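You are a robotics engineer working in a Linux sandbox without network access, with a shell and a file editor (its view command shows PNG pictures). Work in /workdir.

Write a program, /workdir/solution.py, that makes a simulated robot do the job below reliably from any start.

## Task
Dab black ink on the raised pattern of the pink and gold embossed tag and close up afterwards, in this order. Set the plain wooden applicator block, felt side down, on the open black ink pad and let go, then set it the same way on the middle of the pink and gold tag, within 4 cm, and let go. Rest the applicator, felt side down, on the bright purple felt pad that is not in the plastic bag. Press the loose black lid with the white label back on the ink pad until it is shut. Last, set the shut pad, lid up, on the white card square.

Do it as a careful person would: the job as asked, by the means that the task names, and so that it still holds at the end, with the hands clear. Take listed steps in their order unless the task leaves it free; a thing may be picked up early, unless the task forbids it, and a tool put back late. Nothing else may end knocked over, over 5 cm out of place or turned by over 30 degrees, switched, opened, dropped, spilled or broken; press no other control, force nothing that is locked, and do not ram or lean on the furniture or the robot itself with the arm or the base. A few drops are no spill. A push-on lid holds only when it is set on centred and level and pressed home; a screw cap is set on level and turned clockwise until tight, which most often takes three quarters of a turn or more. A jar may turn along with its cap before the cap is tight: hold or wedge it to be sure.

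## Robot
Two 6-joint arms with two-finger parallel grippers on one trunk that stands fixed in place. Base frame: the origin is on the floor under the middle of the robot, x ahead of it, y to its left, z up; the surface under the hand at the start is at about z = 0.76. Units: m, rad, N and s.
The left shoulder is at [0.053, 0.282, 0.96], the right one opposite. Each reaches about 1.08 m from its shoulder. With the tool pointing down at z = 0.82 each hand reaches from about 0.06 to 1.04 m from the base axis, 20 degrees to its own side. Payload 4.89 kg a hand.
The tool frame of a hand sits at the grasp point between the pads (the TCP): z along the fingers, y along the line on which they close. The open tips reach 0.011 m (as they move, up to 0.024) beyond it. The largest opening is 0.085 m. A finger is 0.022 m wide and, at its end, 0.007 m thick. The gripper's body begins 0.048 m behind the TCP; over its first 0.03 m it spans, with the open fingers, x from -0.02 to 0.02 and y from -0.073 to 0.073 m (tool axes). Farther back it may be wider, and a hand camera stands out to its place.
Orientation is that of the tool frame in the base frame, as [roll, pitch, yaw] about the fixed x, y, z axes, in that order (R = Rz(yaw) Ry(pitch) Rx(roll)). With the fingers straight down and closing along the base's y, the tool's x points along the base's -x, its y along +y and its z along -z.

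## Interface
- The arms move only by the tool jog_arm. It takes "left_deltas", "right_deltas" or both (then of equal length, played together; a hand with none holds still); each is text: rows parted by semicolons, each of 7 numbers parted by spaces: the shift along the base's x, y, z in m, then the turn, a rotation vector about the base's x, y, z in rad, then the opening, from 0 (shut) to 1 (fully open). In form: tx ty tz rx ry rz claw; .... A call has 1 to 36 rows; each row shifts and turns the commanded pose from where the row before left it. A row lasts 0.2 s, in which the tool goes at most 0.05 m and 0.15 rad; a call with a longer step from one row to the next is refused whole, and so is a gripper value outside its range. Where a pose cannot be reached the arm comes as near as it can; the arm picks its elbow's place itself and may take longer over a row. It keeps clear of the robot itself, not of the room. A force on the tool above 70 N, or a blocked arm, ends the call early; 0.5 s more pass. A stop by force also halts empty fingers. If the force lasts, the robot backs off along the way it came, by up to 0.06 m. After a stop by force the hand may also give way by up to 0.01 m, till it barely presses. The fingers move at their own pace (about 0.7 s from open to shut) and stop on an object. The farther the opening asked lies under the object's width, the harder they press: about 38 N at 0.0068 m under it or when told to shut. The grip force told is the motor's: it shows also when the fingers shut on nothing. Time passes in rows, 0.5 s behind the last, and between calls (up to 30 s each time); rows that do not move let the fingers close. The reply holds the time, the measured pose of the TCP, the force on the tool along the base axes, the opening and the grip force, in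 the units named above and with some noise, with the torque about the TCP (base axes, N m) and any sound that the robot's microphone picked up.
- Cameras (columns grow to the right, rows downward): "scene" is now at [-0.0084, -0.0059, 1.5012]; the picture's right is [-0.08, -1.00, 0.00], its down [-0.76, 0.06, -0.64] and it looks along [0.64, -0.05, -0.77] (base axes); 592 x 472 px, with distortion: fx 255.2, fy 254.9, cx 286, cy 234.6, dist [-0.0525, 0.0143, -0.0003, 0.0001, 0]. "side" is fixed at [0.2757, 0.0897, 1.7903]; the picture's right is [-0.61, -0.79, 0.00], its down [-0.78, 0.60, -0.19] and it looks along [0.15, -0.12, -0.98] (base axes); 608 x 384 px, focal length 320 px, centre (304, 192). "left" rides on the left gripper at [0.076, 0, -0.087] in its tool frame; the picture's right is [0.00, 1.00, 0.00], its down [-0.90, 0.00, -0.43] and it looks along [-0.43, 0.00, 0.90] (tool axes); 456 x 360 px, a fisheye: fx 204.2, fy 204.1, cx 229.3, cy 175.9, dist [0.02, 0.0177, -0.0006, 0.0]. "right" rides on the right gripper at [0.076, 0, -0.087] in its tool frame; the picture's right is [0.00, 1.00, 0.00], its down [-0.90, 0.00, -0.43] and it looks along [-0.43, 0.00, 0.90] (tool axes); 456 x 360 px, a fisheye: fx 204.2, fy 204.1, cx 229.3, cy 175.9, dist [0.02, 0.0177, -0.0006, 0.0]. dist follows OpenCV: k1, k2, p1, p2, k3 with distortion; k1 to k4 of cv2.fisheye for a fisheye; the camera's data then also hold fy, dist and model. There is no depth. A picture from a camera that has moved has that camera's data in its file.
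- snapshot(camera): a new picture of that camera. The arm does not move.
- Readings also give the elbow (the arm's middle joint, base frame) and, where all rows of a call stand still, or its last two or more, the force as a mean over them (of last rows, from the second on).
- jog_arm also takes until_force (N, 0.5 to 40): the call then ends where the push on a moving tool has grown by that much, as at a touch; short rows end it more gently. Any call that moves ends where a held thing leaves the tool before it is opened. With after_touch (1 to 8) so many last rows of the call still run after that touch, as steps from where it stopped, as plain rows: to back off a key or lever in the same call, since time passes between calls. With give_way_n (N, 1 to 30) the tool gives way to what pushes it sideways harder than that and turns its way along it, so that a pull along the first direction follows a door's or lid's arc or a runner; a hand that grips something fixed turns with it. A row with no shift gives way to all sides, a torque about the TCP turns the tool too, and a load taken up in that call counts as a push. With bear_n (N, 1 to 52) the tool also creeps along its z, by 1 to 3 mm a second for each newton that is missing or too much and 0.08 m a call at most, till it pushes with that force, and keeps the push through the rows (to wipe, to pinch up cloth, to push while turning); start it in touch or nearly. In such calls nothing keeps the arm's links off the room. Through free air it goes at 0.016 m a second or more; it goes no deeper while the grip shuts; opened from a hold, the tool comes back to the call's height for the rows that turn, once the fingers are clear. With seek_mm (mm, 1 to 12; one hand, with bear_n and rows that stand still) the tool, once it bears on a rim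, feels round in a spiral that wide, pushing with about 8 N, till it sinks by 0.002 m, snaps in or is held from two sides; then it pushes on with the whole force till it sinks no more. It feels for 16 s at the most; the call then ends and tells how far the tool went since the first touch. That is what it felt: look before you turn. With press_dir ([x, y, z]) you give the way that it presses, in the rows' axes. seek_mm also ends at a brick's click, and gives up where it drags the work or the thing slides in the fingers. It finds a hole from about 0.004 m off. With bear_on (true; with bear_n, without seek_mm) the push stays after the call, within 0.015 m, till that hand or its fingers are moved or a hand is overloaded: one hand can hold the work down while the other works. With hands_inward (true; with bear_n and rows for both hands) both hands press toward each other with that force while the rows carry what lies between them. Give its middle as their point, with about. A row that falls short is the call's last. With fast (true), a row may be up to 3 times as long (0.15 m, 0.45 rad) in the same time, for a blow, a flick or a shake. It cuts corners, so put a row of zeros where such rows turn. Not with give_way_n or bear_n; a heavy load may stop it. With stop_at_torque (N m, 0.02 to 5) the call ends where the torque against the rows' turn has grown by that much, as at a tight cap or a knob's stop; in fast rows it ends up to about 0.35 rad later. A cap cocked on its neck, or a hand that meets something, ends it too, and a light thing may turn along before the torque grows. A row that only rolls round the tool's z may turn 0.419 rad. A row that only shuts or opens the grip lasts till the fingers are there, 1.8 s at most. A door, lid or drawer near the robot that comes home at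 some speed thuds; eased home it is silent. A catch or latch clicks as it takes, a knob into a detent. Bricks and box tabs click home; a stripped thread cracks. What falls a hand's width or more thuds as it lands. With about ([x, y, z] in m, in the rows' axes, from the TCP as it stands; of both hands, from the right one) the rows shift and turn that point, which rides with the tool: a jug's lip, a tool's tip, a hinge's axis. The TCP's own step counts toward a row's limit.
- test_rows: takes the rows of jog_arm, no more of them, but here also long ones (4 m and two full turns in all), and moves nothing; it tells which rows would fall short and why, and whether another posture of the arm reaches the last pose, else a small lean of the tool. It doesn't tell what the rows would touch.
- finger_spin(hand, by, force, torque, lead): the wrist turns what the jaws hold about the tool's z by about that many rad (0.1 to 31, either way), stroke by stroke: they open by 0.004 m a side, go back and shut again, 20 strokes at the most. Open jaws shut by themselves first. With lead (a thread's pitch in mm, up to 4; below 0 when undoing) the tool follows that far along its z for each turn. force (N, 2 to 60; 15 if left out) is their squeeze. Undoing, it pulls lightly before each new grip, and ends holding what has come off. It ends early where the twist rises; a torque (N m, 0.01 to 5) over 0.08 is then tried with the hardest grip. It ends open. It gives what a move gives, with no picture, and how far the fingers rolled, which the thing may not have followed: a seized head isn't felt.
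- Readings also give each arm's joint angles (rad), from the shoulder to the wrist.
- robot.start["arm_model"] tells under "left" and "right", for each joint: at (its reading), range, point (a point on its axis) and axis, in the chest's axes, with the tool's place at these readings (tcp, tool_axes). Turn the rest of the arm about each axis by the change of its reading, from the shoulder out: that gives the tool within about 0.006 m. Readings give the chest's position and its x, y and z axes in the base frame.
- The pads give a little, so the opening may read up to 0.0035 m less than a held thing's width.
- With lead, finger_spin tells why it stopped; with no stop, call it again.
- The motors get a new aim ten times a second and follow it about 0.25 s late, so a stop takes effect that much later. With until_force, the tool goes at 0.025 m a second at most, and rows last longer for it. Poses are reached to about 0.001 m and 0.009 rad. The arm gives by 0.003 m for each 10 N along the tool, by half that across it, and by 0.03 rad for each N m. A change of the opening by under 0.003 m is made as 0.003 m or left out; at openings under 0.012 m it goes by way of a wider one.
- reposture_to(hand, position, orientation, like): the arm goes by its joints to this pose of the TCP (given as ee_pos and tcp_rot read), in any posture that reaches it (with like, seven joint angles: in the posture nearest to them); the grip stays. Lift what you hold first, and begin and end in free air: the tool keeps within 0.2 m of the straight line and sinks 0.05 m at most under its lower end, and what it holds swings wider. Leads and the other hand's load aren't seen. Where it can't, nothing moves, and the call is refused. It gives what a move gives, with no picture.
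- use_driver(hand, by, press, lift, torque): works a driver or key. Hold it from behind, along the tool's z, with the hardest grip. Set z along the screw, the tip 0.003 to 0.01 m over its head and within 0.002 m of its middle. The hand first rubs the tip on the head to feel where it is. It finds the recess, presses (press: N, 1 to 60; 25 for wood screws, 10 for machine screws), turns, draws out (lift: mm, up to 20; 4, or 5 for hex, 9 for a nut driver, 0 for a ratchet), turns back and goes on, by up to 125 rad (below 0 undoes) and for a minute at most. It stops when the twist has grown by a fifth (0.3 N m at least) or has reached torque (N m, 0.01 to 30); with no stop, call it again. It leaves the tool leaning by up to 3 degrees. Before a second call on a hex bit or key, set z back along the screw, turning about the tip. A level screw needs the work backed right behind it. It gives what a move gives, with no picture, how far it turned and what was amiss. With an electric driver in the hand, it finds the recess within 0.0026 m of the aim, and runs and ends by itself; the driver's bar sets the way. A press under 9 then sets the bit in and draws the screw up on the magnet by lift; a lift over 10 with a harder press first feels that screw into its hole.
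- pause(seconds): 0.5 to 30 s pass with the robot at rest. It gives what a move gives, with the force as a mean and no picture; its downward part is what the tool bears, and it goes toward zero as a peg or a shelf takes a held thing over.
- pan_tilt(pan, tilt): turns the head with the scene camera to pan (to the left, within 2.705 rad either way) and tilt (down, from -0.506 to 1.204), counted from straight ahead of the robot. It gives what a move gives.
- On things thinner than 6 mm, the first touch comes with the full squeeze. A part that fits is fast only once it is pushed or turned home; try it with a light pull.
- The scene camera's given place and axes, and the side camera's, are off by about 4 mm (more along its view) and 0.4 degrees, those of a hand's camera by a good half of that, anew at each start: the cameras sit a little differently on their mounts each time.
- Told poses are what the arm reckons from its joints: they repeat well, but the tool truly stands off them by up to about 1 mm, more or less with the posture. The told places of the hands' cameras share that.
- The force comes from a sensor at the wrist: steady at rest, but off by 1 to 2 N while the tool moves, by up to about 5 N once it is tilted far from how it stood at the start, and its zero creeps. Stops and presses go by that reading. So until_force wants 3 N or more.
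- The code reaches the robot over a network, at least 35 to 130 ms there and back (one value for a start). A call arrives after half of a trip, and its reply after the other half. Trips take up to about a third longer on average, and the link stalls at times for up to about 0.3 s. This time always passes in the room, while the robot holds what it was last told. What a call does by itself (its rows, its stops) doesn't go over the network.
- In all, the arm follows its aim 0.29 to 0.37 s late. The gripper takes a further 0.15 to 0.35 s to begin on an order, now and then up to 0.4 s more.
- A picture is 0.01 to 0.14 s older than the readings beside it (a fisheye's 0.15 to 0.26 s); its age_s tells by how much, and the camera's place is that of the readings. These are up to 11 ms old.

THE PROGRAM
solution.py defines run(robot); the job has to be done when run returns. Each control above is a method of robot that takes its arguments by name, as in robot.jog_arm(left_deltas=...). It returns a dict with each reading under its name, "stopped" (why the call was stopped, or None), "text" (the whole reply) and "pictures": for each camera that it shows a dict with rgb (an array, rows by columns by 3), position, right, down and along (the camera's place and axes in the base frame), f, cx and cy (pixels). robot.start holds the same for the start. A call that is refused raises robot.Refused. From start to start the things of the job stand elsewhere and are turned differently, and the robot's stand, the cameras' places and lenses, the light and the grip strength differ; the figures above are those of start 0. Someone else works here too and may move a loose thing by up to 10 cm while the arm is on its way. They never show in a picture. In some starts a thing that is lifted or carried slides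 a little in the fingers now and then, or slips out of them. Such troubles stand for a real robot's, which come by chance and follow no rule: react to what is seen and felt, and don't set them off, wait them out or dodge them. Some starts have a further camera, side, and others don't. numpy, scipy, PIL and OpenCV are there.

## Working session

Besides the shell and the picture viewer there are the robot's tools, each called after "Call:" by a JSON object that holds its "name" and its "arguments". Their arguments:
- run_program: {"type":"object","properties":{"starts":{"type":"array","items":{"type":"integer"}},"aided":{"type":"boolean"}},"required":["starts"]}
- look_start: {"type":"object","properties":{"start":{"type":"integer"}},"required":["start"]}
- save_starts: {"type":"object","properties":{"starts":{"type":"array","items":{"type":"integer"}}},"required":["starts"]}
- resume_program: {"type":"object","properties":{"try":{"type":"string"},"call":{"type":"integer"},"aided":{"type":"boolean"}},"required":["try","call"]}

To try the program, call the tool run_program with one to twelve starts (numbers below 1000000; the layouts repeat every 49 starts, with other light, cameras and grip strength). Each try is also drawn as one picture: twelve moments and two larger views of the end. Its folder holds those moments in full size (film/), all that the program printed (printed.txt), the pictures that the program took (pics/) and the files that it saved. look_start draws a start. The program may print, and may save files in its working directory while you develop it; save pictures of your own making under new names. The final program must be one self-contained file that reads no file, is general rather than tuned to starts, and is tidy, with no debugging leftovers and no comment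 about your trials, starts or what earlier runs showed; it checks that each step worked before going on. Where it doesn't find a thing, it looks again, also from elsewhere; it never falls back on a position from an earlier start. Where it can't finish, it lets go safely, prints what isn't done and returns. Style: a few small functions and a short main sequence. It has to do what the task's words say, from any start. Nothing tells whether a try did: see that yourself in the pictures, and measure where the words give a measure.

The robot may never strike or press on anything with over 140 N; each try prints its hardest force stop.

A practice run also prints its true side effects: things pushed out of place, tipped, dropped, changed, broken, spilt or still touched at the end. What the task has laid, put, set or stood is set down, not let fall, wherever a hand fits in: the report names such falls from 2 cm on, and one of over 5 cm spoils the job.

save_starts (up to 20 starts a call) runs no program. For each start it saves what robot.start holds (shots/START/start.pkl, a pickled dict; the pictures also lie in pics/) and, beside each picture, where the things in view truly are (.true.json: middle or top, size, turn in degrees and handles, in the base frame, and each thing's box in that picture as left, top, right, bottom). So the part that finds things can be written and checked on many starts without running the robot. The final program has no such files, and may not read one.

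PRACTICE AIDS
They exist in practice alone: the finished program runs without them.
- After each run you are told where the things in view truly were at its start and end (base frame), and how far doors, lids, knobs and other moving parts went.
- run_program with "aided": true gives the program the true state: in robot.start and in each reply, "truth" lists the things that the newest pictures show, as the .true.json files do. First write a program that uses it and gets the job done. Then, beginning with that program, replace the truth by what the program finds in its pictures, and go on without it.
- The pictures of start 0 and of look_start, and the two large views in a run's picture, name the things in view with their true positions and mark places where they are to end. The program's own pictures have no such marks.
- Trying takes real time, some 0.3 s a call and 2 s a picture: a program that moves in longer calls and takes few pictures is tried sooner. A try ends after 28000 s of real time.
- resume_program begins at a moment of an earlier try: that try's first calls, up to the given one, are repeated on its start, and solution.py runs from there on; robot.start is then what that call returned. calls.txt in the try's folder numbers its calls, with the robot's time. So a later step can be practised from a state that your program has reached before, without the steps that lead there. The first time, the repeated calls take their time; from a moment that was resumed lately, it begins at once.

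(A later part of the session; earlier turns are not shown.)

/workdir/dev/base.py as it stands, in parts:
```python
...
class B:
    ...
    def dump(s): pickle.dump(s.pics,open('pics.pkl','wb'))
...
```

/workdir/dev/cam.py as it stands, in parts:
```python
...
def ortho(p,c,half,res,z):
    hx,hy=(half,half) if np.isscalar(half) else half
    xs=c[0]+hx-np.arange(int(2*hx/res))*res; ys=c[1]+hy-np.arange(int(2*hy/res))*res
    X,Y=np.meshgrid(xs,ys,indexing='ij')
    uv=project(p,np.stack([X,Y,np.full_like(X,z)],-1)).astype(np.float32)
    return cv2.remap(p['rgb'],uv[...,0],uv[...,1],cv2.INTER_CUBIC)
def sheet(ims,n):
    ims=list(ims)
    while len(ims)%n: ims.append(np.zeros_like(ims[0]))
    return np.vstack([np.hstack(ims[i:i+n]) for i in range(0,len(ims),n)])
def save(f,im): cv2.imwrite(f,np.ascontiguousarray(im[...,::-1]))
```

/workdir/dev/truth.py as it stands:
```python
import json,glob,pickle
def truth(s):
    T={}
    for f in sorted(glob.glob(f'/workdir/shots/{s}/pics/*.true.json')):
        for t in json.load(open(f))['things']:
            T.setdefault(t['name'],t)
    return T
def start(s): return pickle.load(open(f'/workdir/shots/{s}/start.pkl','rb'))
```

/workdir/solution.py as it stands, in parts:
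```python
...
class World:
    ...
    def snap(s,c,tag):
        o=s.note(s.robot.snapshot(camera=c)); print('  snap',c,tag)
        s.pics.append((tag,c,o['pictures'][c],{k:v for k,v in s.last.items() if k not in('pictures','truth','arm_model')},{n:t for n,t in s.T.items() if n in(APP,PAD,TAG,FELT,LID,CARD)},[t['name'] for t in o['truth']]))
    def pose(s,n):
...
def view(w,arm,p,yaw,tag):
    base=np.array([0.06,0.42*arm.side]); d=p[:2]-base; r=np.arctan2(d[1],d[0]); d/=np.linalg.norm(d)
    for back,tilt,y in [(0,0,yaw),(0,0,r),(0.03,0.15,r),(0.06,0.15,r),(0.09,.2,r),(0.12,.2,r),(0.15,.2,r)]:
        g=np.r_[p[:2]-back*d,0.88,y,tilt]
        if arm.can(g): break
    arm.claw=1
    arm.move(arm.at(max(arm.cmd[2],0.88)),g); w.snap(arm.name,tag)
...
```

View /workdir/start0/pics/000_scene.png

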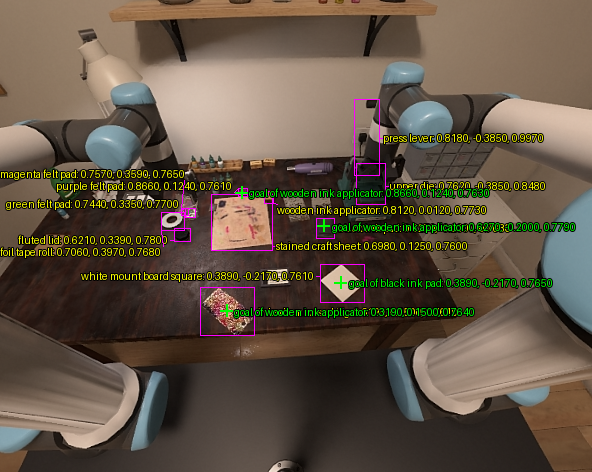

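```bash
cd /workdir; ls runs | tail -30; ls runs/007_start0 runs/007_start0/pics | head -80; python3 -c "
import pickle
P=pickle.load(open('runs/007_start0/pics.pkl','rb'))
print([(p[0],p[1]) for p in P])
"; nproc; free -g
```

```text
007_start39
008_start0
008_start2
008_start47
009_start0
009_start2
009_start47
010_start2
010_start47
011_start12
011_start2
011_start47
012_start12
012_start2
012_start47
013_start12
013_start2
013_start9
014_start12
014_start2
014_start9
015_start12
015_start13
015_start2
016_start2
017_start12
017_start2
018_start18
019_start12
019_start2
runs/007_start0:
calls.txt
film
film.png
pics
pics.pkl
printed.txt
solution.py

runs/007_start0/pics:
000_left.json
000_left.png
000_right.json
000_right.png
000_scene.json
000_scene.png
000_side.json
000_side.png
005_scene.json
005_scene.png
007_right.json
007_right.png
010_right.json
010_right.png
012_right.json
012_right.png
016_right.json
016_right.png
018_right.json
018_right.png
024_right.json
024_right.png
025_scene.json
025_scene.png
027_right.json
027_right.png
030_right.json
030_right.png
032_right.json
032_right.png
036_right.json
036_right.png
038_right.json
038_right.png
044_right.json
044_right.png
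045_scene.json
045_scene.png
049_left.json
049_left.png
051_left.json
051_left.png
054_left.json
054_left.png
057_left.json
057_left.png
060_left.json
060_left.png
066_left.json
066_left.png
067_scene.json
067_scene.png
071_right.json
071_right.png
073_right.json
073_right.png
075_right.json
075_right.png
079_right.json
079_right.png
082_right.json
082_right.png
090_right.json
090_right.png
091_scene.json
091_scene.png
093_right.json
093_right.png
095_right.json
095_right.png
[('1:scene', 'scene'), ('1:target', 'right'), ('1:thing', 'right'), ('1:hover', 'right'), ('1:grip', 'right'), ('1:over', 'right'), ('1:after', 'right'), ('2:scene', 'scene'), ('2:target', 'right'), ('2:thing', 'right'), ('2:hover', 'right'), ('2:grip', 'right'), ('2:over', 'right'), ('2:after', 'right'), ('3:scene', 'scene'), ('3:target', 'left'), ('3:thing', 'left'), ('3:hover', 'left'), ('3:grip', 'left'), ('3:over', 'left'), ('3:after', 'left'), ('4:scene', 'scene'), ('4:target', 'right'), ('4:thing', 'right'), ('4:hover', 'right'), ('4:grip', 'right'), ('4:over', 'right'), ('4:after', 'right'), ('5:scene', 'scene'), ('5:target', 'right'), ('5:thing', 'right'), ('5:hover', 'right'), ('5:grip', 'right'), ('5:over', 'right'), ('5:after', 'right'), ('end', 'scene')]
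2
               total        used        free      shared  buff/cache   available
Mem:               3           0           3           0           0           3
Swap:              0           0           0
```

```bash
cd /workdir; python3 -c "
import pickle,sys; sys.path.insert(0,'dev')
from cam import *
P=pickle.load(open('runs/007_start0/pics.pkl','rb'))
ims=[]
for p in P:
    if p[1]!='scene' and p[0] in ('1:target','1:thing','1:hover','1:over','2:target','2:thing','3:target','3:over','4:target','4:thing','4:over','4:after'):
        im=p[2]['rgb'].copy(); cv2.putText(im,p[0],(5,20),0,0.6,(0,255,0),2); ims.append(im)
save('dev/v.png',sheet(ims,4))
"
```

```text
(no output)
```

View /workdir/dev/v.png

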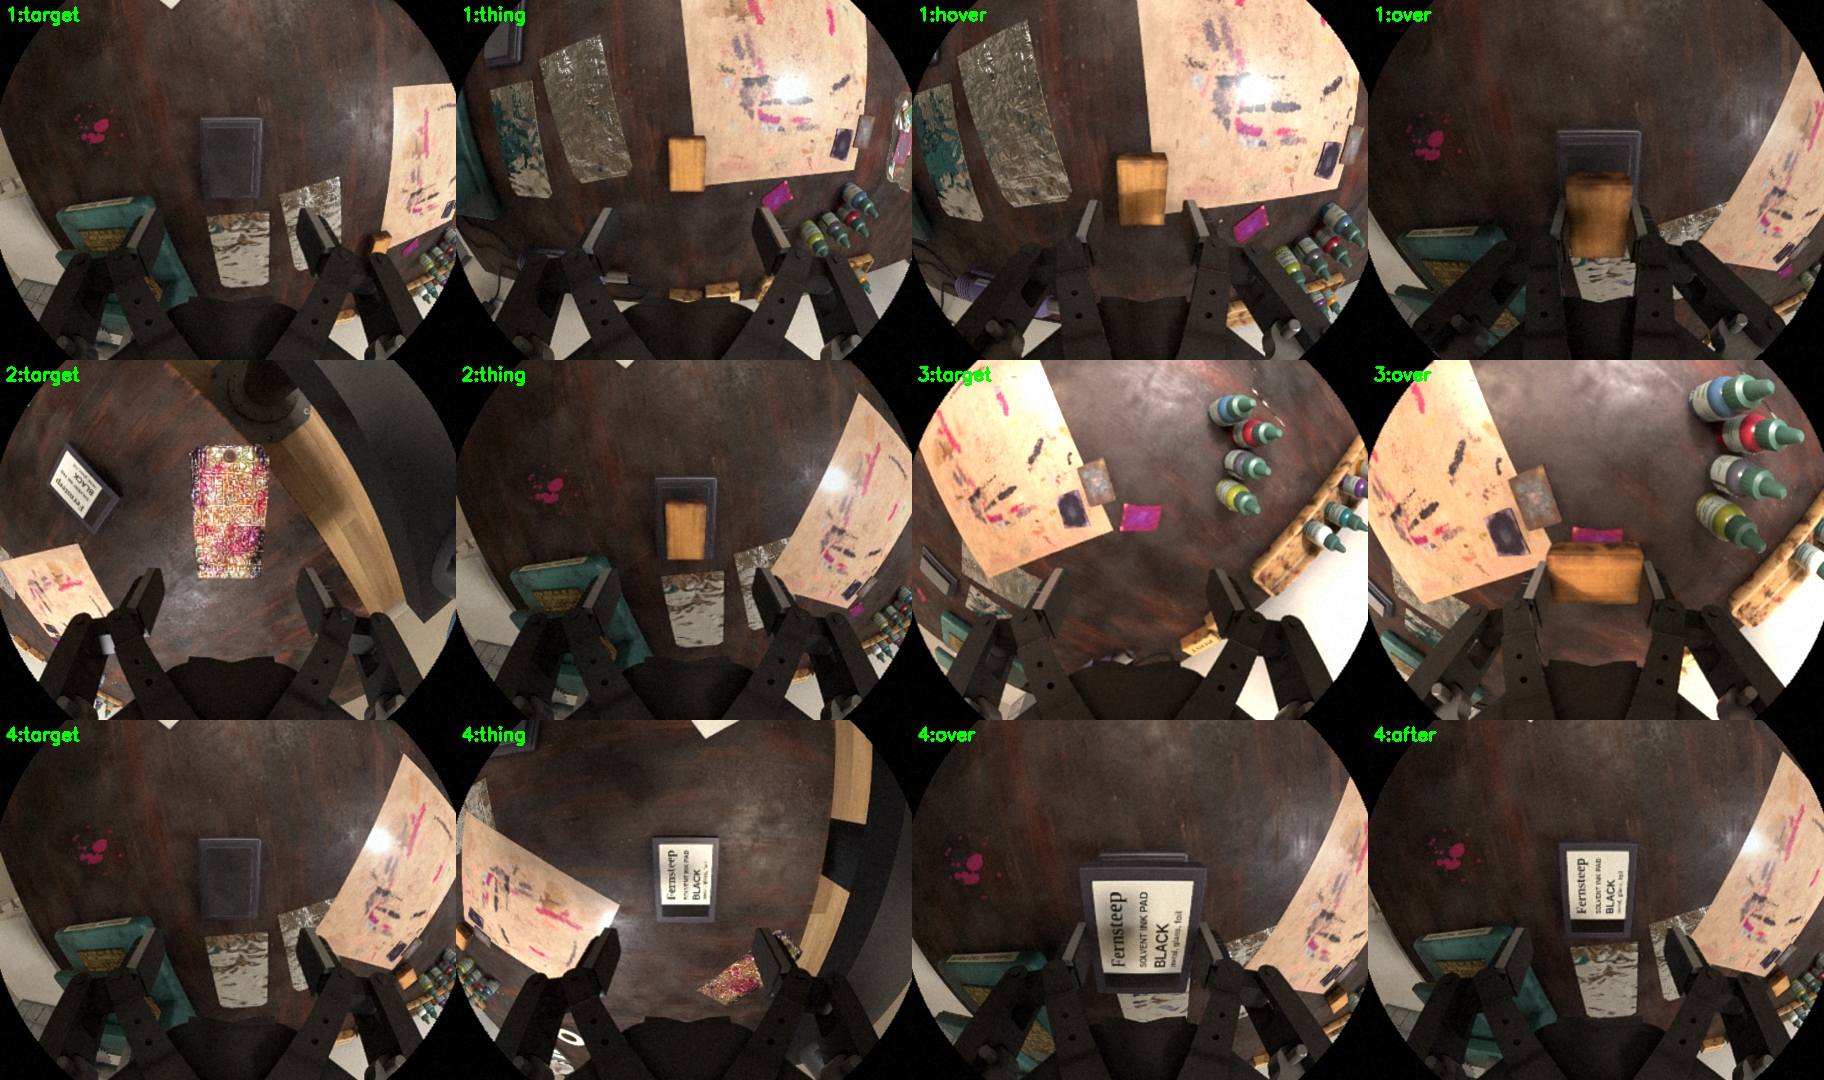

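```bash
cd /workdir; grep -h -o "'[^']*row's line[^]]*\]\|\"[^\"]*row's line[^\"]*\"" runs/007_start0/printed.txt | sort | uniq -c | sort -rn | head -3; grep -rh -i "out of reach\|left the tool" runs/*/printed.txt runs/*/log.txt | cut -c1-330 | head -4; python3 - <<'E'
import sys; sys.path.insert(0,'dev')
from truth import *
import numpy as np
T=truth(0)
for n,t in T.items():
    print(n,t['centre'],t.get('size'),t.get('foot_top_z'),t.get('yaw'))
E
```

```text
  r 13 {} -> 148.9 [0.4929, -0.2921, 0.8146] [ 7.5 -0. ] [1.1, -0.1, 0.2] 0.0 21.1 ['stopped in row 6 (right hand): the held thing left the tool; the commanded pose is now the measured one']
  r 23 {} -> 20.0 [0.7832, 0.1233, 0.8832] [-54.2  34.9] [1.3, -0.2, 1.2] 0.0533 0.1 ['right hand out of reach, approached as far as the arm can: row 21 (row 21: joint 3 at its end (1 is at the sho']
wooden ink applicator [0.812, 0.012, 0.773] [0.056, 0.036, 0.021] [0.763, 0.783] 178.0
black ink pad [0.627, -0.2, 0.768] [0.096, 0.066, 0.016] [0.76, 0.776] 170.0
inked embossed tag [0.319, 0.15, 0.761] [0.079, 0.158, 0.001] [0.76, 0.761] 138.0
purple felt pad [0.866, 0.124, 0.761] None None None
white mount board square [0.389, -0.217, 0.761] [0.1, 0.1, 0.002] [0.76, 0.762] -55.0
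fluted lid [0.621, 0.339, 0.78] [0.053, 0.053, 0.012] [0.774, 0.786] -120.0
embossing powder jar [0.621, 0.339, 0.771] [0.045, 0.045, 0.023] [0.76, 0.783] -120.0
press lever [0.818, -0.385, 0.997] None None None
upper die [0.762, -0.385, 0.848] None None None
green felt pad [0.744, 0.335, 0.77] None None None
foil tape roll [0.706, 0.397, 0.768] [0.083, 0.084, 0.015] [0.76, 0.775] -90.0
tan felt pad [0.74, 0.337, 0.767] None None None
stained craft sheet [0.698, 0.125, 0.76] None None None
clean felt pad [0.745, 0.327, 0.763] None None None
magenta felt pad [0.757, 0.359, 0.765] None None None
```

```bash
cd /workdir; grep -h "until_force" runs/007_start0/printed.txt | cut -c1-300 | sed -n '1,12p'; python3 - <<'E'
import sys; sys.path.insert(0,'dev')
from truth import *
import numpy as np
seen={}
for s in range(49):
    T=truth(s); 
    if 'purple felt pad' not in T: continue
    f=T['purple felt pad']['centre']; off=np.array([f[0]-0.866,f[1]-0.124,0])
    for n,t in T.items():
        if n in('wooden ink applicator','black ink pad','inked embossed tag','white mount board square'): continue
        key=(n,tuple(np.round(np.array(t['centre'])-off,2)))
        if key not in seen: seen[key]=(t.get('size'),t.get('foot_top_z'),t.get('top_z'))
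for k in sorted(seen): print(k[0],[float(v) for v in k[1]],*seen[k])
E
```

```text
  r 8 {'until_force': 6} -> 15.9 [0.8118, 0.0118, 0.7879] [-1.9  0.2] [-0.5, -0.3, 1.2] 0.0519 0.0 []
  r 13 {'until_force': 3.5} -> 24.6 [0.6274, -0.2003, 0.8044] [-10.   -0.1] [-0.4, -0.6, 1.0] 0.036 37.4 ['stopped in row 12 (right hand): the force on the tool changed by as much as was asked; the commanded pose now ']
  r 8 {'until_force': 6} -> 39.3 [0.6269, -0.2002, 0.8043] [-10.    0.1] [-0.7, -0.9, 0.2] 0.0525 0.0 []
  r 21 {'until_force': 3.5} -> 50.8 [0.3191, 0.1491, 0.7891] [48.   0.1] [0.2, -1.0, 1.6] 0.036 38.2 ['stopped in row 20 (right hand): the force on the tool changed by as much as was asked; the commanded pose now ']
  l 8 {'until_force': 6} -> 73.0 [0.3197, 0.1489, 0.7849] [-42.2  -0. ] [0.3, -0.4, 0.1] 0.0725 0.0 []
  l 20 {'until_force': 3.5} -> 84.8 [0.8675, 0.1029, 0.7936] [-52.7   0.1] [0.3, 0.0, 1.7] 0.056 37.8 ['stopped in row 16 (left hand): the force on the tool changed by as much as was asked; the commanded pose now l']
  r 8 {'until_force': 6} -> 103.7 [0.4199, -0.0005, 0.7801] [90.2 -0.3] [-0.1, -0.3, 0.4] 0.0824 0.0 []
  r 17 {'until_force': 3.5} -> 114.1 [0.627, -0.1995, 0.7896] [-10.   -0.2] [-0.5, -0.4, 1.3] 0.0661 37.6 ['stopped in row 16 (right hand): the force on the tool changed by as much as was asked; the commanded pose now ']
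  r 21 {'until_force': 25} -> 118.5 [0.6275, -0.1988, 0.7884] [-10.   -0.2] [0.0, 0.0, 2.8] 0.0661 37.8 ['heard: snap', 'stopped in row 19 (right hand): the force on the tool changed by as much as was asked; the commanded pose now ']
  r 8 {'until_force': 6} -> 130.4 [0.627, -0.1996, 0.7796] [-10.1  -0.2] [-0.1, -1.0, 0.7] 0.0821 0.0 []
  r 20 {'until_force': 3.5} -> 140.1 [0.3888, -0.2171, 0.7817] [34.7 -0.1] [-0.2, -0.6, 1.0] 0.0661 37.3 ['stopped in row 19 (right hand): the force on the tool changed by as much as was asked; the commanded pose now ']
black felt pad [0.79, 0.21, 0.76] None None 0.762
bottle cap [0.86, 0.24, 0.81] [0.019, 0.019, 0.028] [0.8, 0.828] None
clean felt pad [0.74, 0.33, 0.76] None None 0.765
clean felt pad [0.75, 0.33, 0.77] None None 0.769
clear plastic bag [0.79, 0.36, 0.77] None None 0.786
embossed silver tag [0.76, -0.1, 0.76] [0.079, 0.158, 0.001] [0.76, 0.761] None
embossing powder jar [0.62, 0.34, 0.77] [0.045, 0.045, 0.023] [0.76, 0.783] None
embossing press [0.77, -0.38, 0.84] [0.176, 0.24, 0.155] [0.76, 0.915] None
fluted lid [0.62, 0.34, 0.78] [0.053, 0.053, 0.012] [0.774, 0.786] None
foil tape roll [0.71, 0.4, 0.77] [0.083, 0.084, 0.015] [0.76, 0.775] None
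green felt pad [0.74, 0.34, 0.77] None None 0.774
heat tool [0.98, -0.19, 0.78] [0.215, 0.048, 0.048] [0.76, 0.808] None
heat tool switch [0.98, -0.2, 0.81] None None None
ink pad lid [0.42, 0.0, 0.77] [0.096, 0.066, 0.012] [0.76, 0.772] None
lamp head [0.74, 0.4, 1.3] None None None
magenta felt pad [0.76, 0.36, 0.76] None None 0.768
pink felt pad [0.79, 0.36, 0.76] None None 0.763
press lever [0.82, -0.38, 1.0] None None None
purple felt pad [0.87, 0.12, 0.76] None None 0.761
rust felt pad [0.82, 0.35, 0.76] None None 0.765
smooth foil tag [0.78, -0.21, 0.76] [0.079, 0.158, 0.001] [0.76, 0.761] None
speckled grey felt pad [0.78, 0.24, 0.76] None None 0.762
stained craft sheet [0.7, 0.12, 0.76] None None 0.763
tan felt pad [0.74, 0.34, 0.77] None None 0.771
upper die [0.76, -0.38, 0.85] None None None
used brown applicator felt [0.64, 0.26, 0.76] [0.05, 0.032, 0.003] [0.76, 0.763] None
violet felt pad [0.79, 0.34, 0.77] None None 0.77
```

```bash
cd /workdir; python3 -c "
import pickle,sys; sys.path.insert(0,'dev')
from cam import *
P=pickle.load(open('runs/007_start0/pics.pkl','rb'))
p=P[0][2]
a=cv2.resize(p['rgb'][80:360,110:470],None,fx=2.6,fy=2.6,interpolation=cv2.INTER_CUBIC)
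b=ortho(p,(0.66,0),(0.455,0.58),0.00125,0.76)
save('dev/v.png',np.hstack([a,b[:728]]))
"
```

```text
(no output)
```

View /workdir/dev/v.png

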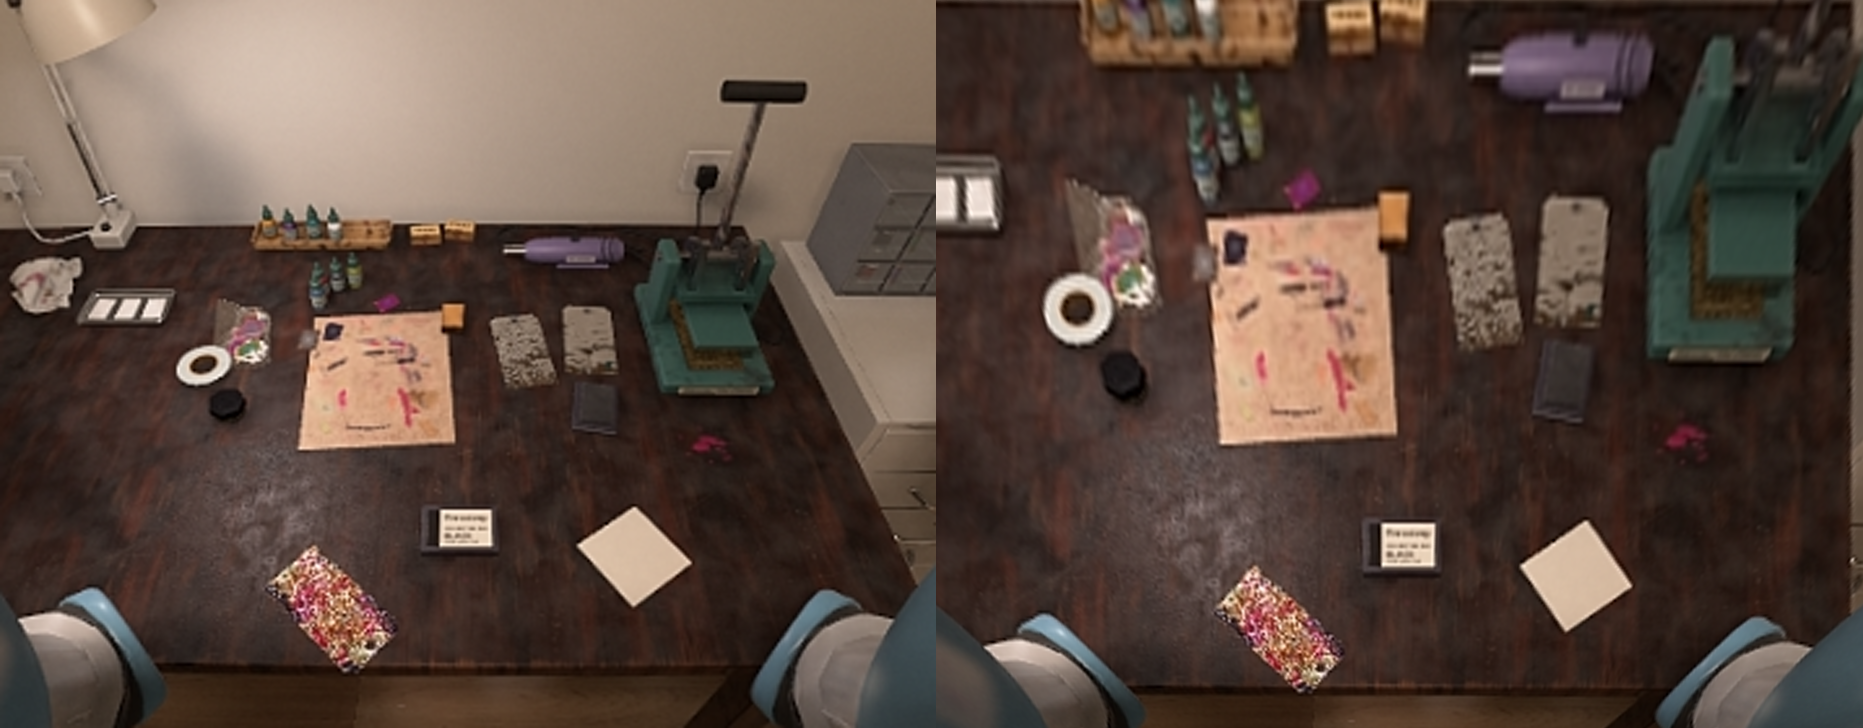

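```bash
cd /workdir; cat > dev/head.py <<'E'
"""Ink the embossed tag with the applicator, put the applicator by, shut the ink pad and set it on the card."""
from collections import namedtuple
from itertools import product

import cv2
import numpy as np
from scipy.optimize import least_squares
from scipy.spatial.transform import Rotation

TABLE = 0.76
TRAVEL_Z = TABLE + 0.12   # an empty hand passes over the things on the table at this height
CARRY = 0.035             # a carried thing is kept this low, so that a slip does no harm
OVERSHOOT = 0.025         # so far past a target the hand camera sees it behind the carried thing
OPEN = 0.085
ATTEMPTS = 6

# A thing's place is [x, y, z of its foot, yaw of its long side]. A hand's pose is [x, y, z, yaw, tilt].
Thing = namedtuple('Thing', 'name length width height')
APPLICATOR = Thing('applicator', 0.056, 0.036, 0.0235)
PAD = Thing('ink pad', 0.096, 0.066, 0.016)
LID = Thing('lid', 0.096, 0.066, 0.012)
SHUT_PAD = Thing('shut ink pad', 0.096, 0.066, 0.021)
TAG = Thing('tag', 0.158, 0.079, 0.001)
FELT = Thing('purple felt', 0.042, 0.030, 0.002)
CARD = Thing('card', 0.1, 0.1, 0.002)
SHEET = Thing('craft sheet', 0.28, 0.22, 0.0)


class Trouble(Exception):
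    """Something did not go as planned; the step can be tried again."""


def require(condition, complaint):
    if not condition:
        raise Trouble(complaint)


# ---------------------------------------------------------------- geometry

def wrap(angle, period=2 * np.pi):
    return (angle + period / 2) % period - period / 2


def turned(xy, angle):
    return np.asarray(xy) @ [[np.cos(angle), np.sin(angle)], [-np.sin(angle), np.cos(angle)]]


def distance(a, b):
    return np.hypot(a[0] - b[0], a[1] - b[1])


def covers(thing, place, xy, margin=0.0):
    """Whether xy lies within the thing's outline, widened by margin."""
    local = np.abs(turned(xy - place[:2], -place[3]))
    return np.all(local < np.array([thing.length, thing.width]) / 2 + margin, axis=-1)


def tool_axes(yaw, tilt):
    """Fingers down and closing level, leaning by tilt so that they point out along yaw."""
    return Rotation.from_euler('yz', [-tilt, yaw]).as_matrix() @ np.diag([-1.0, 1.0, -1.0])


def tip_pose(xy, z, yaw, tilt, opening):
    """The hand's pose that has the fingertips over xy, their lowest edge at z."""
    beyond = 0.011 + 0.055 * (np.sqrt(1 - ((opening / 2 - 0.005) / 0.057) ** 2) - 0.753)
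    contact = np.r_[xy, z + 0.011 * np.sin(tilt) + 0.008 * np.cos(tilt)]
    return np.r_[contact - tool_axes(yaw, tilt)[:, 2] * (beyond - 0.008), yaw, tilt]


def shifted(pose, ahead=0.0, up=0.0):
    return pose + np.r_[turned([ahead, 0], pose[3]), up, 0, 0]


def taken_along(what, before, after):
    """Where a place or pose ends up when it rides with something that goes from before to after."""
    turn = after[3] - before[3]
    return np.r_[after[:2] + turned(what[:2] - before[:2], turn), what[2] + after[2] - before[2], what[3] + turn, what[4:]]


E
cat > dev/motion.py <<'E'
# ---------------------------------------------------------------- arms

class Arm:
    """One hand, with its commanded pose and its latest readings."""

    def __init__(self, robot, name):
        self.robot, self.name = robot, name
        self.side = 1 if name == 'left' else -1
        self.model = robot.start['arm_model'][name]
        self.chest = np.array(robot.start['chest position'])
        self.base = self.chest + self.model['point'][0]
        self.reply = robot.start
        self.opening = OPEN
        self.pose = self.measured()
        self.rest = np.array([0.36, 0.52 * self.side, 1.0, 0, 0])

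    def measured(self):
        axes = Rotation.from_euler('xyz', self.reply[self.name + '_tcp_rot']).as_matrix()
        return np.r_[self.reply[self.name + '_ee_pos'], np.arctan2(-axes[0, 1], axes[1, 1]), np.arcsin(-axes[2, 0])]

    def width(self):
        return self.reply[self.name + '_gripper_width']

    def bearing(self, place):
        return np.arctan2(place[1] - self.base[1], place[0] - self.base[0])

    def forward(self, joints):
        """The TCP, the tool's axes and the Jacobian at these joint angles."""
        turn, shift, axes, points = np.eye(3), self.chest, [], []
        for axis, point, angle in zip(self.model['axis'], self.model['point'], joints - self.model['at']):
            axes.append(turn @ axis)
            points.append(turn @ point + shift)
            joint = cv2.Rodrigues(np.multiply(axis, angle))[0]
            shift, turn = shift + turn @ (point - joint @ point), turn @ joint
        tcp = turn @ self.model['tcp'] + shift
        jacobian = np.c_[np.cross(axes, tcp - points), 0.3 * np.array(axes)].T
        return tcp, turn @ np.transpose(self.model['tool_axes']), jacobian

    def reaches(self, pose):
        """Whether the arm gets there with its elbow and wrist away from their ends."""
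        joints, wanted = np.array(self.model['at']), tool_axes(*pose[3:])
        for _ in range(25):
            tcp, axes, jacobian = self.forward(joints)
            error = np.r_[pose[:3] - tcp, 0.3 * cv2.Rodrigues(wanted @ axes.T)[0].ravel()]
            if np.linalg.norm(error) < 5e-4:
                return 0.25 < joints[3] < 2.8 and abs(joints[5] - np.pi / 2) < 1.1 and abs(joints[6]) < 2.3
            change = jacobian.T @ np.linalg.solve(jacobian @ jacobian.T + 1e-4 * np.eye(6), error)
            joints = np.clip(joints + change * min(1, 0.5 / np.abs(change).max()), *np.transpose(self.model['range']))
        return False

    def jog(self, rows, **options):
        text = ';'.join(' '.join('%.6f' % v for v in [*row, self.opening / OPEN]) for row in rows)
        self.reply = self.robot.jog_arm(**{self.name + '_deltas': text}, **options)

    def move(self, *goals, step=0.04, **options):
        """Go straight through the goals. Trouble if the arm is stopped or falls short."""
        path = [self.pose]
        for goal in goals:
            way = goal - path[-1]
            count = int(max(np.linalg.norm(way[:3]) / step, np.linalg.norm(way[3:]) / 0.14)) + 1
            path += list(np.linspace(path[-1], goal, count + 1)[1:])
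        for first in range(0, len(path) - 1, 36):
            part = path[first:first + 37]
            self.jog([np.r_[b[:3] - a[:3], cv2.Rodrigues(tool_axes(*b[3:]) @ tool_axes(*a[3:]).T)[0].ravel()]
                      for a, b in zip(part, part[1:])], **options)
            self.pose = part[-1]
            if self.reply['stopped'] or np.linalg.norm(self.measured()[:3] - self.pose[:3]) > 0.008:
                self.pose = self.measured()
                raise Trouble(self.reply['stopped'] or 'the %s hand fell short' % self.name)

    def at_height(self, z):
        return np.r_[self.pose[:2], z, self.pose[3:]]

    def travel(self, goal):
        """Move the empty hand to goal over the things on the table; to and from its rest, by the table's near side."""
        path = [self.at_height(max(self.pose[2], TRAVEL_Z)), np.r_[goal[:2], max(goal[2], TRAVEL_Z), goal[3:]], goal]
        if min(distance(self.pose, self.rest), distance(goal, self.rest)) < 0.01:
            path.insert(1, np.array([0.48, 0.22 * self.side, 0.96, 0, 0]))
        self.move(*path)

    def lower(self, z, force=4, step=0.003):
        """Go down towards z. True if the hand met something on the way."""
        start = self.pose
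        try:
            self.move(self.at_height(z), step=step, until_force=force)
        except Trouble as stop:
            if 'force' not in str(stop):
                raise
            self.pose = np.r_[start[:2], self.pose[2], start[3:]]
            return True
        return False

    def grip(self, opening):
        self.opening = min(opening, OPEN)
        self.jog([np.zeros(6)])

    def park(self):
        """Stand aside, clear of the work and of the scene camera's view."""
        if distance(self.pose, self.rest) > 0.01:
            self.travel(self.rest)

    def picture(self):
        return self.robot.snapshot(camera=self.name)['pictures'][self.name]


E
cat > dev/job.py <<'E'
# ---------------------------------------------------------------- keeping track of the table

class Bench:
    """The robot at the table, and the places where it last saw the things."""

    def __init__(self, robot):
        self.robot = robot
        self.arms = [Arm(robot, 'left'), Arm(robot, 'right')]
        self.places = {}
        self.overview = self.sheet = self.clutter = None
        self.way_back = None   # the grasp that holds a thing, while one is held

    def other(self, arm):
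        return self.arms[arm is self.arms[0]]

    def survey(self, pan=0.0):
        """Take in the whole table with the head camera."""
        for arm in self.arms:
            arm.park()
        self.robot.pan_tilt(pan=pan, tilt=0.85)
        self.overview = self.robot.snapshot(camera='scene')['pictures']['scene']
        self.sheet = next(iter(candidates(self.overview, SHEET)), None)
        self.clutter = clutter_map(self.overview, self.sheet)

    def floor(self, thing, xy):
        """The height of what the thing would stand on at xy."""
        under = [other.height for other, place in self.places.items()
                 if other is not thing and thing in (APPLICATOR, LID, SHUT_PAD) and other is not APPLICATOR
                 and covers(other, place, xy)]
        return TABLE + max(under, default=0)

    def look(self, arm, thing, near, yaw=None):
        """Look for the thing from close above near, and note its place. False if it is not there."""
        self.places.pop(thing, None)
        self.other(arm).park()
        for _ in range(3):
            arm.opening = OPEN
            arm.travel(viewpoint(arm, near, yaw))
            place = recognise(arm.picture(), thing, near[:2], self.floor(thing, near[:2]))
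            if place is None:
                break
            if distance(place, near) < 0.025 and place[2] == self.floor(thing, place[:2]):
                self.places[thing] = place
                break
            near = place
        return thing in self.places

    def find(self, thing):
        """The thing's place. Unless it is known, the likely spots are looked at, and then the whole table."""
        if thing not in self.places:
            sweep = [np.array(xy) for y in (-0.18, 0.0, 0.18, 0.36) for xy in product((0.38, 0.56, 0.74, 0.92), [y])]
            found = any(self.look(min(self.arms, key=lambda arm: distance(arm.base, near)), thing, near)
                        for near in candidates(self.overview, thing) + sweep)
            require(found, 'the %s is not to be seen' % thing.name)
        return self.places[thing]

    def let_go(self):
        """Put back whatever is still held, and take the hands away."""
        if self.way_back:
            arm, width, take = self.way_back[:3]
            if arm.width() > 0.01:
                height = max(arm.pose[2], take[2] + CARRY / 2)
                arm.move(arm.at_height(height), np.r_[take[:2], height, take[3:]], step=0.025)
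                arm.lower(take[2] - 0.01)
            arm.grip(width + 0.016)
            self.way_back = None
        for arm in sorted(self.arms, key=lambda arm: arm.opening):
            arm.park()


def viewpoint(arm, near, yaw=None):
    """The most upright pose in reach from which the hand camera sees the spot near ahead of the fingers."""
    for tilt in np.arange(0, 0.75, 0.12):
        for heading in [yaw] * (yaw is not None) + [arm.bearing(near)]:
            pose = shifted(np.r_[near[:2], TRAVEL_Z, heading, tilt], ahead=0.02 - 0.12 * np.tan(tilt))
            if arm.reaches(pose):
                return pose
    raise Trouble('the spot is out of reach')


# ---------------------------------------------------------------- planning

Grasp = namedtuple('Grasp', 'arm width take leave turn slide')
Slide = namedtuple('Slide', 'pin path')
HAND = np.array([[0, -0.03, 0], [0, 0.03, 0], [0, -0.07, -0.06], [0, 0.07, -0.06],
                 [0.07, -0.02, -0.08], [0.07, 0.02, -0.08], [0.1, 0, -0.09]])   # fingers, knuckles and camera


def crowding(bench, pose):
    """How much stands under the low parts of a hand at this pose."""
    points = pose[:3] + HAND @ tool_axes(*pose[3:]).T
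    return bench.clutter(points[:, :2]) @ np.exp((TABLE - points[:, 2]) / 0.06)


def plan_slide(bench, arm, place, take):
    """Where the other hand holds the craft sheet down, and the way along which this one draws the felt off it."""
    inner = np.array([SHEET.length, SHEET.width]) / 2 - 0.02
    wanted = turned(place[:2] + [0.02, -0.085 * arm.side] - bench.sheet[:2], -bench.sheet[3])
    spot = bench.sheet[:2] + turned(np.clip(wanted, -inner, inner), bench.sheet[3])
    if (place[1] - spot[1]) * arm.side < 0.075:
        return None
    way = (place[:2] - spot) / distance(place, spot)
    length = next(far for far in np.arange(0.07, 0.5, 0.01) if not covers(SHEET, bench.sheet, place[:2] + far * way, 0.035))
    path = [take + np.r_[far * way, up, 0, 0] for far, up in ((0, 0.015), (0.06, 0.025), (length, 0.028))]
    return Slide(tip_pose(spot, TABLE, 1.13 * arm.side, 0.6, 0), path)


def grasps(bench, thing, target, arm):
    """The ways for this arm to take the thing and to leave it on the target, each with a cost."""
    start, goal = bench.find(thing), bench.find(target)
    soft = thing is APPLICATOR
    clearance = 0.008 if soft else 0.003
    on_sheet = soft and bench.sheet is not None and start[2] == TABLE and covers(SHEET, bench.sheet, start[:2], 0.04)
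    turns = np.arange(0, 2 * np.pi, np.pi / (6 if soft else 1 if thing is LID else 2))
    for quarter, tilt in product(range(0, 4, 1 if soft else 2), np.arange(0, 0.9, 0.09)):
        width = thing.length if quarter % 2 else thing.width
        off = wrap(start[3] + quarter * np.pi / 2 - arm.bearing(start))
        take = tip_pose(start[:2], start[2] + clearance, arm.bearing(start) + off, tilt, width)
        slide = plan_slide(bench, arm, start, take) if on_sheet else None
        cost = (6 * tilt + 0.4 * (quarter % 2) + (1.5 if on_sheet else 0.3) * off ** 2 + 2 * distance(arm.base, start)
                + 8 * crowding(bench, take) + 100 * (on_sheet and not slide))
        for turn in turns:
            off = wrap(goal[3] + turn + quarter * np.pi / 2 - arm.bearing(goal))
            leave = tip_pose(goal[:2], goal[2] + target.height + clearance, arm.bearing(goal) + off, tilt, width)
            askew = abs(wrap(turn, np.pi)) if target in (PAD, FELT) else 0
            yield (cost + 1.5 * askew + 0.3 * off ** 2 + 2 * distance(arm.base, goal) + 8 * crowding(bench, leave),
                   Grasp(arm, width, take, leave, turn, slide))


def plan(bench, thing, target, arms):
    """The cheapest grasp whose poses are all in reach."""
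    known = {}

    def reaches(arm, pose):
        key = arm.name, pose.tobytes()
        if key not in known:
            known[key] = arm.reaches(pose)
        return known[key]

    for _, grasp in sorted((option for arm in arms for option in grasps(bench, thing, target, arm)), key=lambda o: o[0]):
        poses = [grasp.take, shifted(grasp.leave, OVERSHOOT, CARRY)] + (grasp.slide.path[-1:] if grasp.slide else [])
        if all(reaches(grasp.arm, pose) for pose in poses):
            return grasp
    raise Trouble('no grasp of the %s is in reach' % thing.name)


# ---------------------------------------------------------------- the steps

def pick(bench, thing, target):
    """Take a fresh look at the thing and grip it."""
    grasp = plan(bench, thing, target, bench.arms)
    arm = grasp.arm
    require(bench.look(arm, thing, bench.find(thing), grasp.take[3]), 'the %s is gone' % thing.name)
    grasp = plan(bench, thing, target, [arm])
    arm.opening = min(grasp.width + 0.02, OPEN)
    arm.travel(shifted(grasp.take, up=0.03))
    require(not arm.lower(grasp.take[2], force=6, step=0.005), 'the fingers met something over the %s' % thing.name)
    arm.grip(0)
    bench.way_back = grasp
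    require(abs(arm.width() - grasp.width) < 0.004, 'the grip missed the %s' % thing.name)
    return grasp


def draw_off_sheet(bench, grasp):
    """The felt clings to the craft sheet: hold the sheet down and draw the felt off it slowly."""
    arm, helper, (pin, path) = grasp.arm, bench.other(grasp.arm), grasp.slide
    arm.move(path[0], step=0.002)
    helper.opening = 0
    helper.travel(shifted(pin, up=0.025))
    helper.lower(pin[2] - 0.01, step=0.002)
    helper.move(shifted(helper.pose, up=-0.003), step=0.002)
    arm.move(*path[1:], step=0.001)
    helper.park()


def bring_over(bench, thing, target, grasp, held):
    """Look at the carried thing and at the target in one picture, and line the two up. held is how it was gripped."""
    arm = grasp.arm
    height = grasp.take[2] - held[2] + TABLE + CARRY
    arm.move(arm.at_height(height), shifted(np.r_[grasp.leave[:2], height, grasp.leave[3:]], OVERSHOOT), step=0.025)
    picture = arm.picture()
    require(abs(arm.width() - grasp.width) < 0.004, 'the %s slipped' % thing.name)
    carried = confirm(picture, thing, taken_along(held, grasp.take, arm.pose))
    require(carried is not None, 'the %s does not sit right in the fingers' % thing.name)
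    goal = confirm(picture, target, bench.places.pop(target), behind=(thing, carried))
    require(goal is not None, 'the %s has moved' % target.name)
    bench.places[target] = goal
    yaw = carried[3] + wrap(goal[3] + grasp.turn - carried[3], np.pi)
    arm.move(taken_along(arm.pose, carried, np.r_[goal[:2], carried[2], yaw]), step=0.02)


def press_home(arm):
    """Press the held lid down until it snaps in."""
    arm.lower(arm.pose[2] - 0.014, force=25, step=0.0007)
    require('snap' in arm.reply['text'], 'the lid did not snap in')


def transfer(bench, thing, target):
    """Set the thing on the target, let go, and see that it is there."""
    grasp = pick(bench, thing, target)
    arm, held = grasp.arm, bench.places.pop(thing)
    if grasp.slide:
        draw_off_sheet(bench, grasp)
    bring_over(bench, thing, target, grasp, held)
    require(arm.lower(grasp.leave[2] - 0.014, force=3.5, step=0.002), 'the %s met nothing' % thing.name)
    goal = bench.places[target]
    if thing is LID:
        press_home(arm)
        thing = SHUT_PAD
        del bench.places[PAD]
    arm.grip(grasp.width + 0.016)
    bench.way_back = None
    arm.move(arm.at_height(arm.pose[2] + 0.04))
    require(bench.look(arm, thing, goal, arm.pose[3]) and distance(bench.places[thing], goal) < 0.01,
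            'the %s is not on the %s' % (thing.name, target.name))


def accomplish(bench, thing, target):
    """Try a step until it has worked, from a fresh view of the table after each failure."""
    for attempt in range(ATTEMPTS):
        try:
            if attempt or bench.overview is None:
                bench.let_go()
                bench.survey(pan=0.15 * (-1) ** attempt * (attempt > 1))
            transfer(bench, thing, target)
            return True
        except (Trouble, bench.robot.Refused) as trouble:
            print('%s onto %s: %s' % (thing.name, target.name, trouble))
    return False


def run(robot):
    bench = Bench(robot)
    steps = [(APPLICATOR, PAD), (APPLICATOR, TAG), (APPLICATOR, FELT), (LID, PAD), (SHUT_PAD, CARD)]
    while steps and accomplish(bench, *steps[0]):
        steps.pop(0)
    try:
        bench.let_go()
    except (Trouble, robot.Refused) as trouble:
        print('The hands could not be put away: %s' % trouble)
    for thing, target in steps:
        print('Not done: %s onto %s.' % (thing.name, target.name))
E
cat > dev/see_truth.py <<'E'
# ---- truth-based stand-in for perception
def project(p, pts):
    d=np.asarray(pts,float)-p['position']
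    x,y,z=d@np.asarray(p['right']),d@np.asarray(p['down']),d@np.asarray(p['along'])
    k=p.get('dist'); fy=p.get('fy',p['f'])
    z=np.maximum(z,1e-3); u,v=x/z,y/z
    r2=u*u+v*v; g=1+r2*(k[0]+r2*(k[1]+r2*k[4]))
    u,v=u*g+2*k[2]*u*v+k[3]*(r2+2*u*u), v*g+k[2]*(r2+2*v*v)+2*k[3]*u*v
    return np.stack([p['f']*u+p['cx'],fy*v+p['cy']],-1)
def candidates(picture,thing):
    p=true_place(thing)
    return [] if p is None else [np.r_[p[:2],TABLE,p[3]]]
def recognise(picture,thing,near,z):
    p=true_place(thing)
    return None if p is None or distance(p,near)>0.13 else np.r_[p[:2],z,p[3]]
def confirm(picture,thing,place,behind=None):
    p=true_place(thing)
    if p is None or distance(p,place)>0.012: return None
    return np.r_[p[:2],place[2],place[3]+wrap(p[3]-place[3],np.pi/2 if thing is CARD else np.pi)]
def clutter_map(picture,sheet):
    res=0.005
    xy=np.stack(np.meshgrid(np.arange(0.2,1.25,res),np.arange(-0.6,0.6,res),indexing='ij'),-1)
    uv=project(picture,np.dstack([xy,np.full(xy.shape[:2],TABLE)])).astype(np.float32)
    im=np.log(cv2.remap(cv2.GaussianBlur(picture['rgb'],(0,0),0.7),uv[...,0],uv[...,1],cv2.INTER_LINEAR)+8.0)
    d=im-np.median(im[20:150,50:200],axis=(0,1))
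    m=(d[...,1]>0.55)|(d[...,1]-d[...,0]>0.3)
    if sheet is not None: m&=~covers(SHEET,sheet,xy,0.012)
    m=cv2.GaussianBlur(m.astype(np.float32),(0,0),3)
    def f(p):
        i=np.clip(((p-[0.2,-0.6])/res).astype(int),0,np.array(m.shape)-1)
        return m[i[:,0],i[:,1]]
    f.map=m
    return f


E
cat > dev/wrap.py <<'E'


# ---- development wrapper: logs calls, keeps pictures with the truth
import pickle, builtins, time
TRUE={}; RECORD=[]; LOG=None
NAMES={'applicator':'wooden ink applicator','ink pad':'black ink pad','lid':'ink pad lid','shut ink pad':'black ink pad','tag':'inked embossed tag','purple felt':'purple felt pad','card':'white mount board square','craft sheet':'stained craft sheet'}
def true_place(thing,T=None):
    T=TRUE if T is None else T
    t=T.get(NAMES[thing.name])
    if t is None:
        if thing.name=='lid' and 'stained craft sheet' in T:
            f=T['stained craft sheet']['centre']; return np.array([f[0]-0.278,f[1]-0.125,TABLE,np.pi/2])
        return None
    if 'own_corners' in t:
        c=np.array(t['own_corners'])[:,:2]; d=max(c[1]-c[0],c[3]-c[0] if len(c)>3 else c[2]-c[1],key=np.linalg.norm); yaw=np.arctan2(d[1],d[0]); z=TABLE
        if thing.name=='craft sheet': return np.r_[c.mean(0),z,yaw]
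    else: yaw=np.radians(t['yaw'])+(np.pi/2 if thing.name=='tag' else 0); z=t['foot_top_z'][0]-(0.003 if thing.name=='applicator' else 0)
    return np.r_[t['centre'][:2],z,yaw]
def log(*a):
    if LOG: builtins.print(*a,file=LOG,flush=True)
class Spy:
    def __init__(s,robot): s.r=robot; s.start=robot.start; s.Refused=robot.Refused; s.n=0; s.last=robot.start; s.note(robot.start)
    def note(s,o):
        for t in o.get('truth') or []:
            n=t['name']
            if n in TRUE and n not in('clean felt pad','bottle cap',"applicator's hook tape",'used brown applicator felt') and np.linalg.norm(np.subtract(t['centre'],TRUE[n]['centre']))>0.003:
                log('   MOVED',n,TRUE[n]['centre'],TRUE[n].get('yaw'),'->',t['centre'],t.get('yaw'),t.get('tilt'),t.get('top_z'))
            TRUE[n]=t
        for c,p in (o.get('pictures') or {}).items():
            p['truth']={n:t for n,t in TRUE.items() if n in NAMES.values() or n=='used brown applicator felt'}; p['shown']=[t['name'] for t in o.get('truth') or []]; p['cam']=c; p['n']=s.n
            p['readings']={k:v for k,v in s.last.items() if k.startswith(c+'_') or k=='t'}
    def __getattr__(s,name):
        def call(**k):
            o=getattr(s.r,name)(**k); s.n+=1
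            if 'left_ee_pos' in o: s.last=o
            if name=='jog_arm':
                h='left' if 'left_deltas' in k else 'right'
                extra=[l[:130] for l in o['text'].split('\n') if not l.startswith(('left_','right_','t:','chest','head','left joints','right joints'))]
                R=Rotation.from_euler('xyz',o[h+'_tcp_rot']).as_matrix()
                log(s.n,h[0],k[h+'_deltas'].count(';')+1,k.get('until_force',''),'t',o['t'],o[h+'_ee_pos'],np.round(np.degrees([np.arctan2(-R[0,1],R[1,1]),np.arcsin(-R[2,0])]),1),o[h+'_wrist_force'],o[h+'_gripper_width'],*extra)
            else: log(s.n,name,k)
            s.note(o); return o
        return call
def recorded(name):
    f=globals()[name]
    def g(picture,thing,*a,**k):
        t0=time.process_time(); out=f(picture,thing,*a,**k); tp=true_place(thing)
        pic={k_:v for k_,v in picture.items() if not k_.startswith('_')} if not any(r['pic'].get('n')==picture.get('n') for r in RECORD) else next(r['pic'] for r in RECORD if r['pic'].get('n')==picture.get('n'))
        RECORD.append(dict(fn=name,pic=pic,thing=thing.name,args=a,kw={x:((y[0].name,y[1]) if x=='behind' else y) for x,y in k.items()},out=out,true=tp))
        log('  ',name,thing.name,None if out is None else np.round(out,4).tolist(),'true',None if tp is None else np.round(tp,3).tolist(),TRUE.get(NAMES[thing.name],{}).get('tilt'),'%.1fs'%(time.process_time()-t0))
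        return out
    globals()[name]=g
job=run
def run(robot):
    global LOG
    TRUE.clear(); RECORD.clear(); LOG=open('log.txt','w')
    if not globals().get('_done'):
        globals()['_done']=True
        for n in ('candidates','recognise','confirm'): recorded(n)
        globals()['print']=lambda *a: (log('PRINT',*a),builtins.print(str(a[0])[:110]))
        p0=plan
        def plan2(*a):
            t0=time.process_time(); g=p0(*a); log('   PLAN',a[1].name,a[2].name,g.arm.name,g.width,np.round(g.take,3),np.round(g.leave,3),round(g.turn,2),g.slide and np.round([g.slide.pin[:2],g.slide.path[-1][:2]],3).tolist(),'%.1fs'%(time.process_time()-t0)); return g
        globals()['plan']=plan2
    spy=Spy(robot)
    try:
        job(spy)
        if TRUE:
            spy.snapshot(camera='scene')
            log('END',*[(n,TRUE[n]['centre'],TRUE[n].get('foot_top_z')) for n in ('wooden ink applicator','used brown applicator felt','purple felt pad','black ink pad','ink pad lid','white mount board square') if n in TRUE])
            robot.pan_tilt(pan=0.0,tilt=-0.4)
    finally:
        pickle.dump(RECORD,open('record.pkl','wb'))
E
cat > dev/build.sh <<'E'
#!/bin/bash
# usage: build.sh truth|dev|final
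cd /workdir
case $1 in
 truth) cat dev/head.py dev/see_truth.py dev/motion.py dev/job.py dev/wrap.py > solution.py;;
 dev) cat dev/head.py dev/see.py dev/motion.py dev/job.py dev/wrap.py > solution.py;;
 final) cat dev/head.py dev/see.py dev/motion.py dev/job.py > solution.py;;
esac
python3 -m py_compile solution.py
E
chmod +x dev/build.sh; dev/build.sh truth
python3 - <<'E'
import sys; sys.path.insert(0,'/workdir/dev')
from truth import *
T=truth(0); print(T['purple felt pad'],T['stained craft sheet'])
E
```

```text
{'name': 'purple felt pad', 'centre': [0.866, 0.124, 0.761], 'corners': [[0.891, 0.117, 0.761], [0.868, 0.147, 0.761], [0.841, 0.131, 0.761], [0.866, 0.103, 0.761]], 'top_z': 0.761, 'own_corners': [[0.841, 0.131, 0.761], [0.866, 0.103, 0.761], [0.886, 0.113, 0.761], [0.868, 0.147, 0.761]], 'lies_open': 1.0, 'box': [167, 254, 186, 268]} {'name': 'stained craft sheet', 'centre': [0.698, 0.125, 0.76], 'corners': [[0.844, 0.024, 0.763], [0.83, 0.244, 0.76], [0.552, 0.226, 0.76], [0.566, 0.006, 0.76]], 'top_z': 0.763, 'own_corners': [[0.552, 0.226, 0.76], [0.566, 0.006, 0.76], [0.844, 0.024, 0.763], [0.83, 0.244, 0.76]], 'lies_open': 1.0, 'box': [102, 139, 222, 256]}
```

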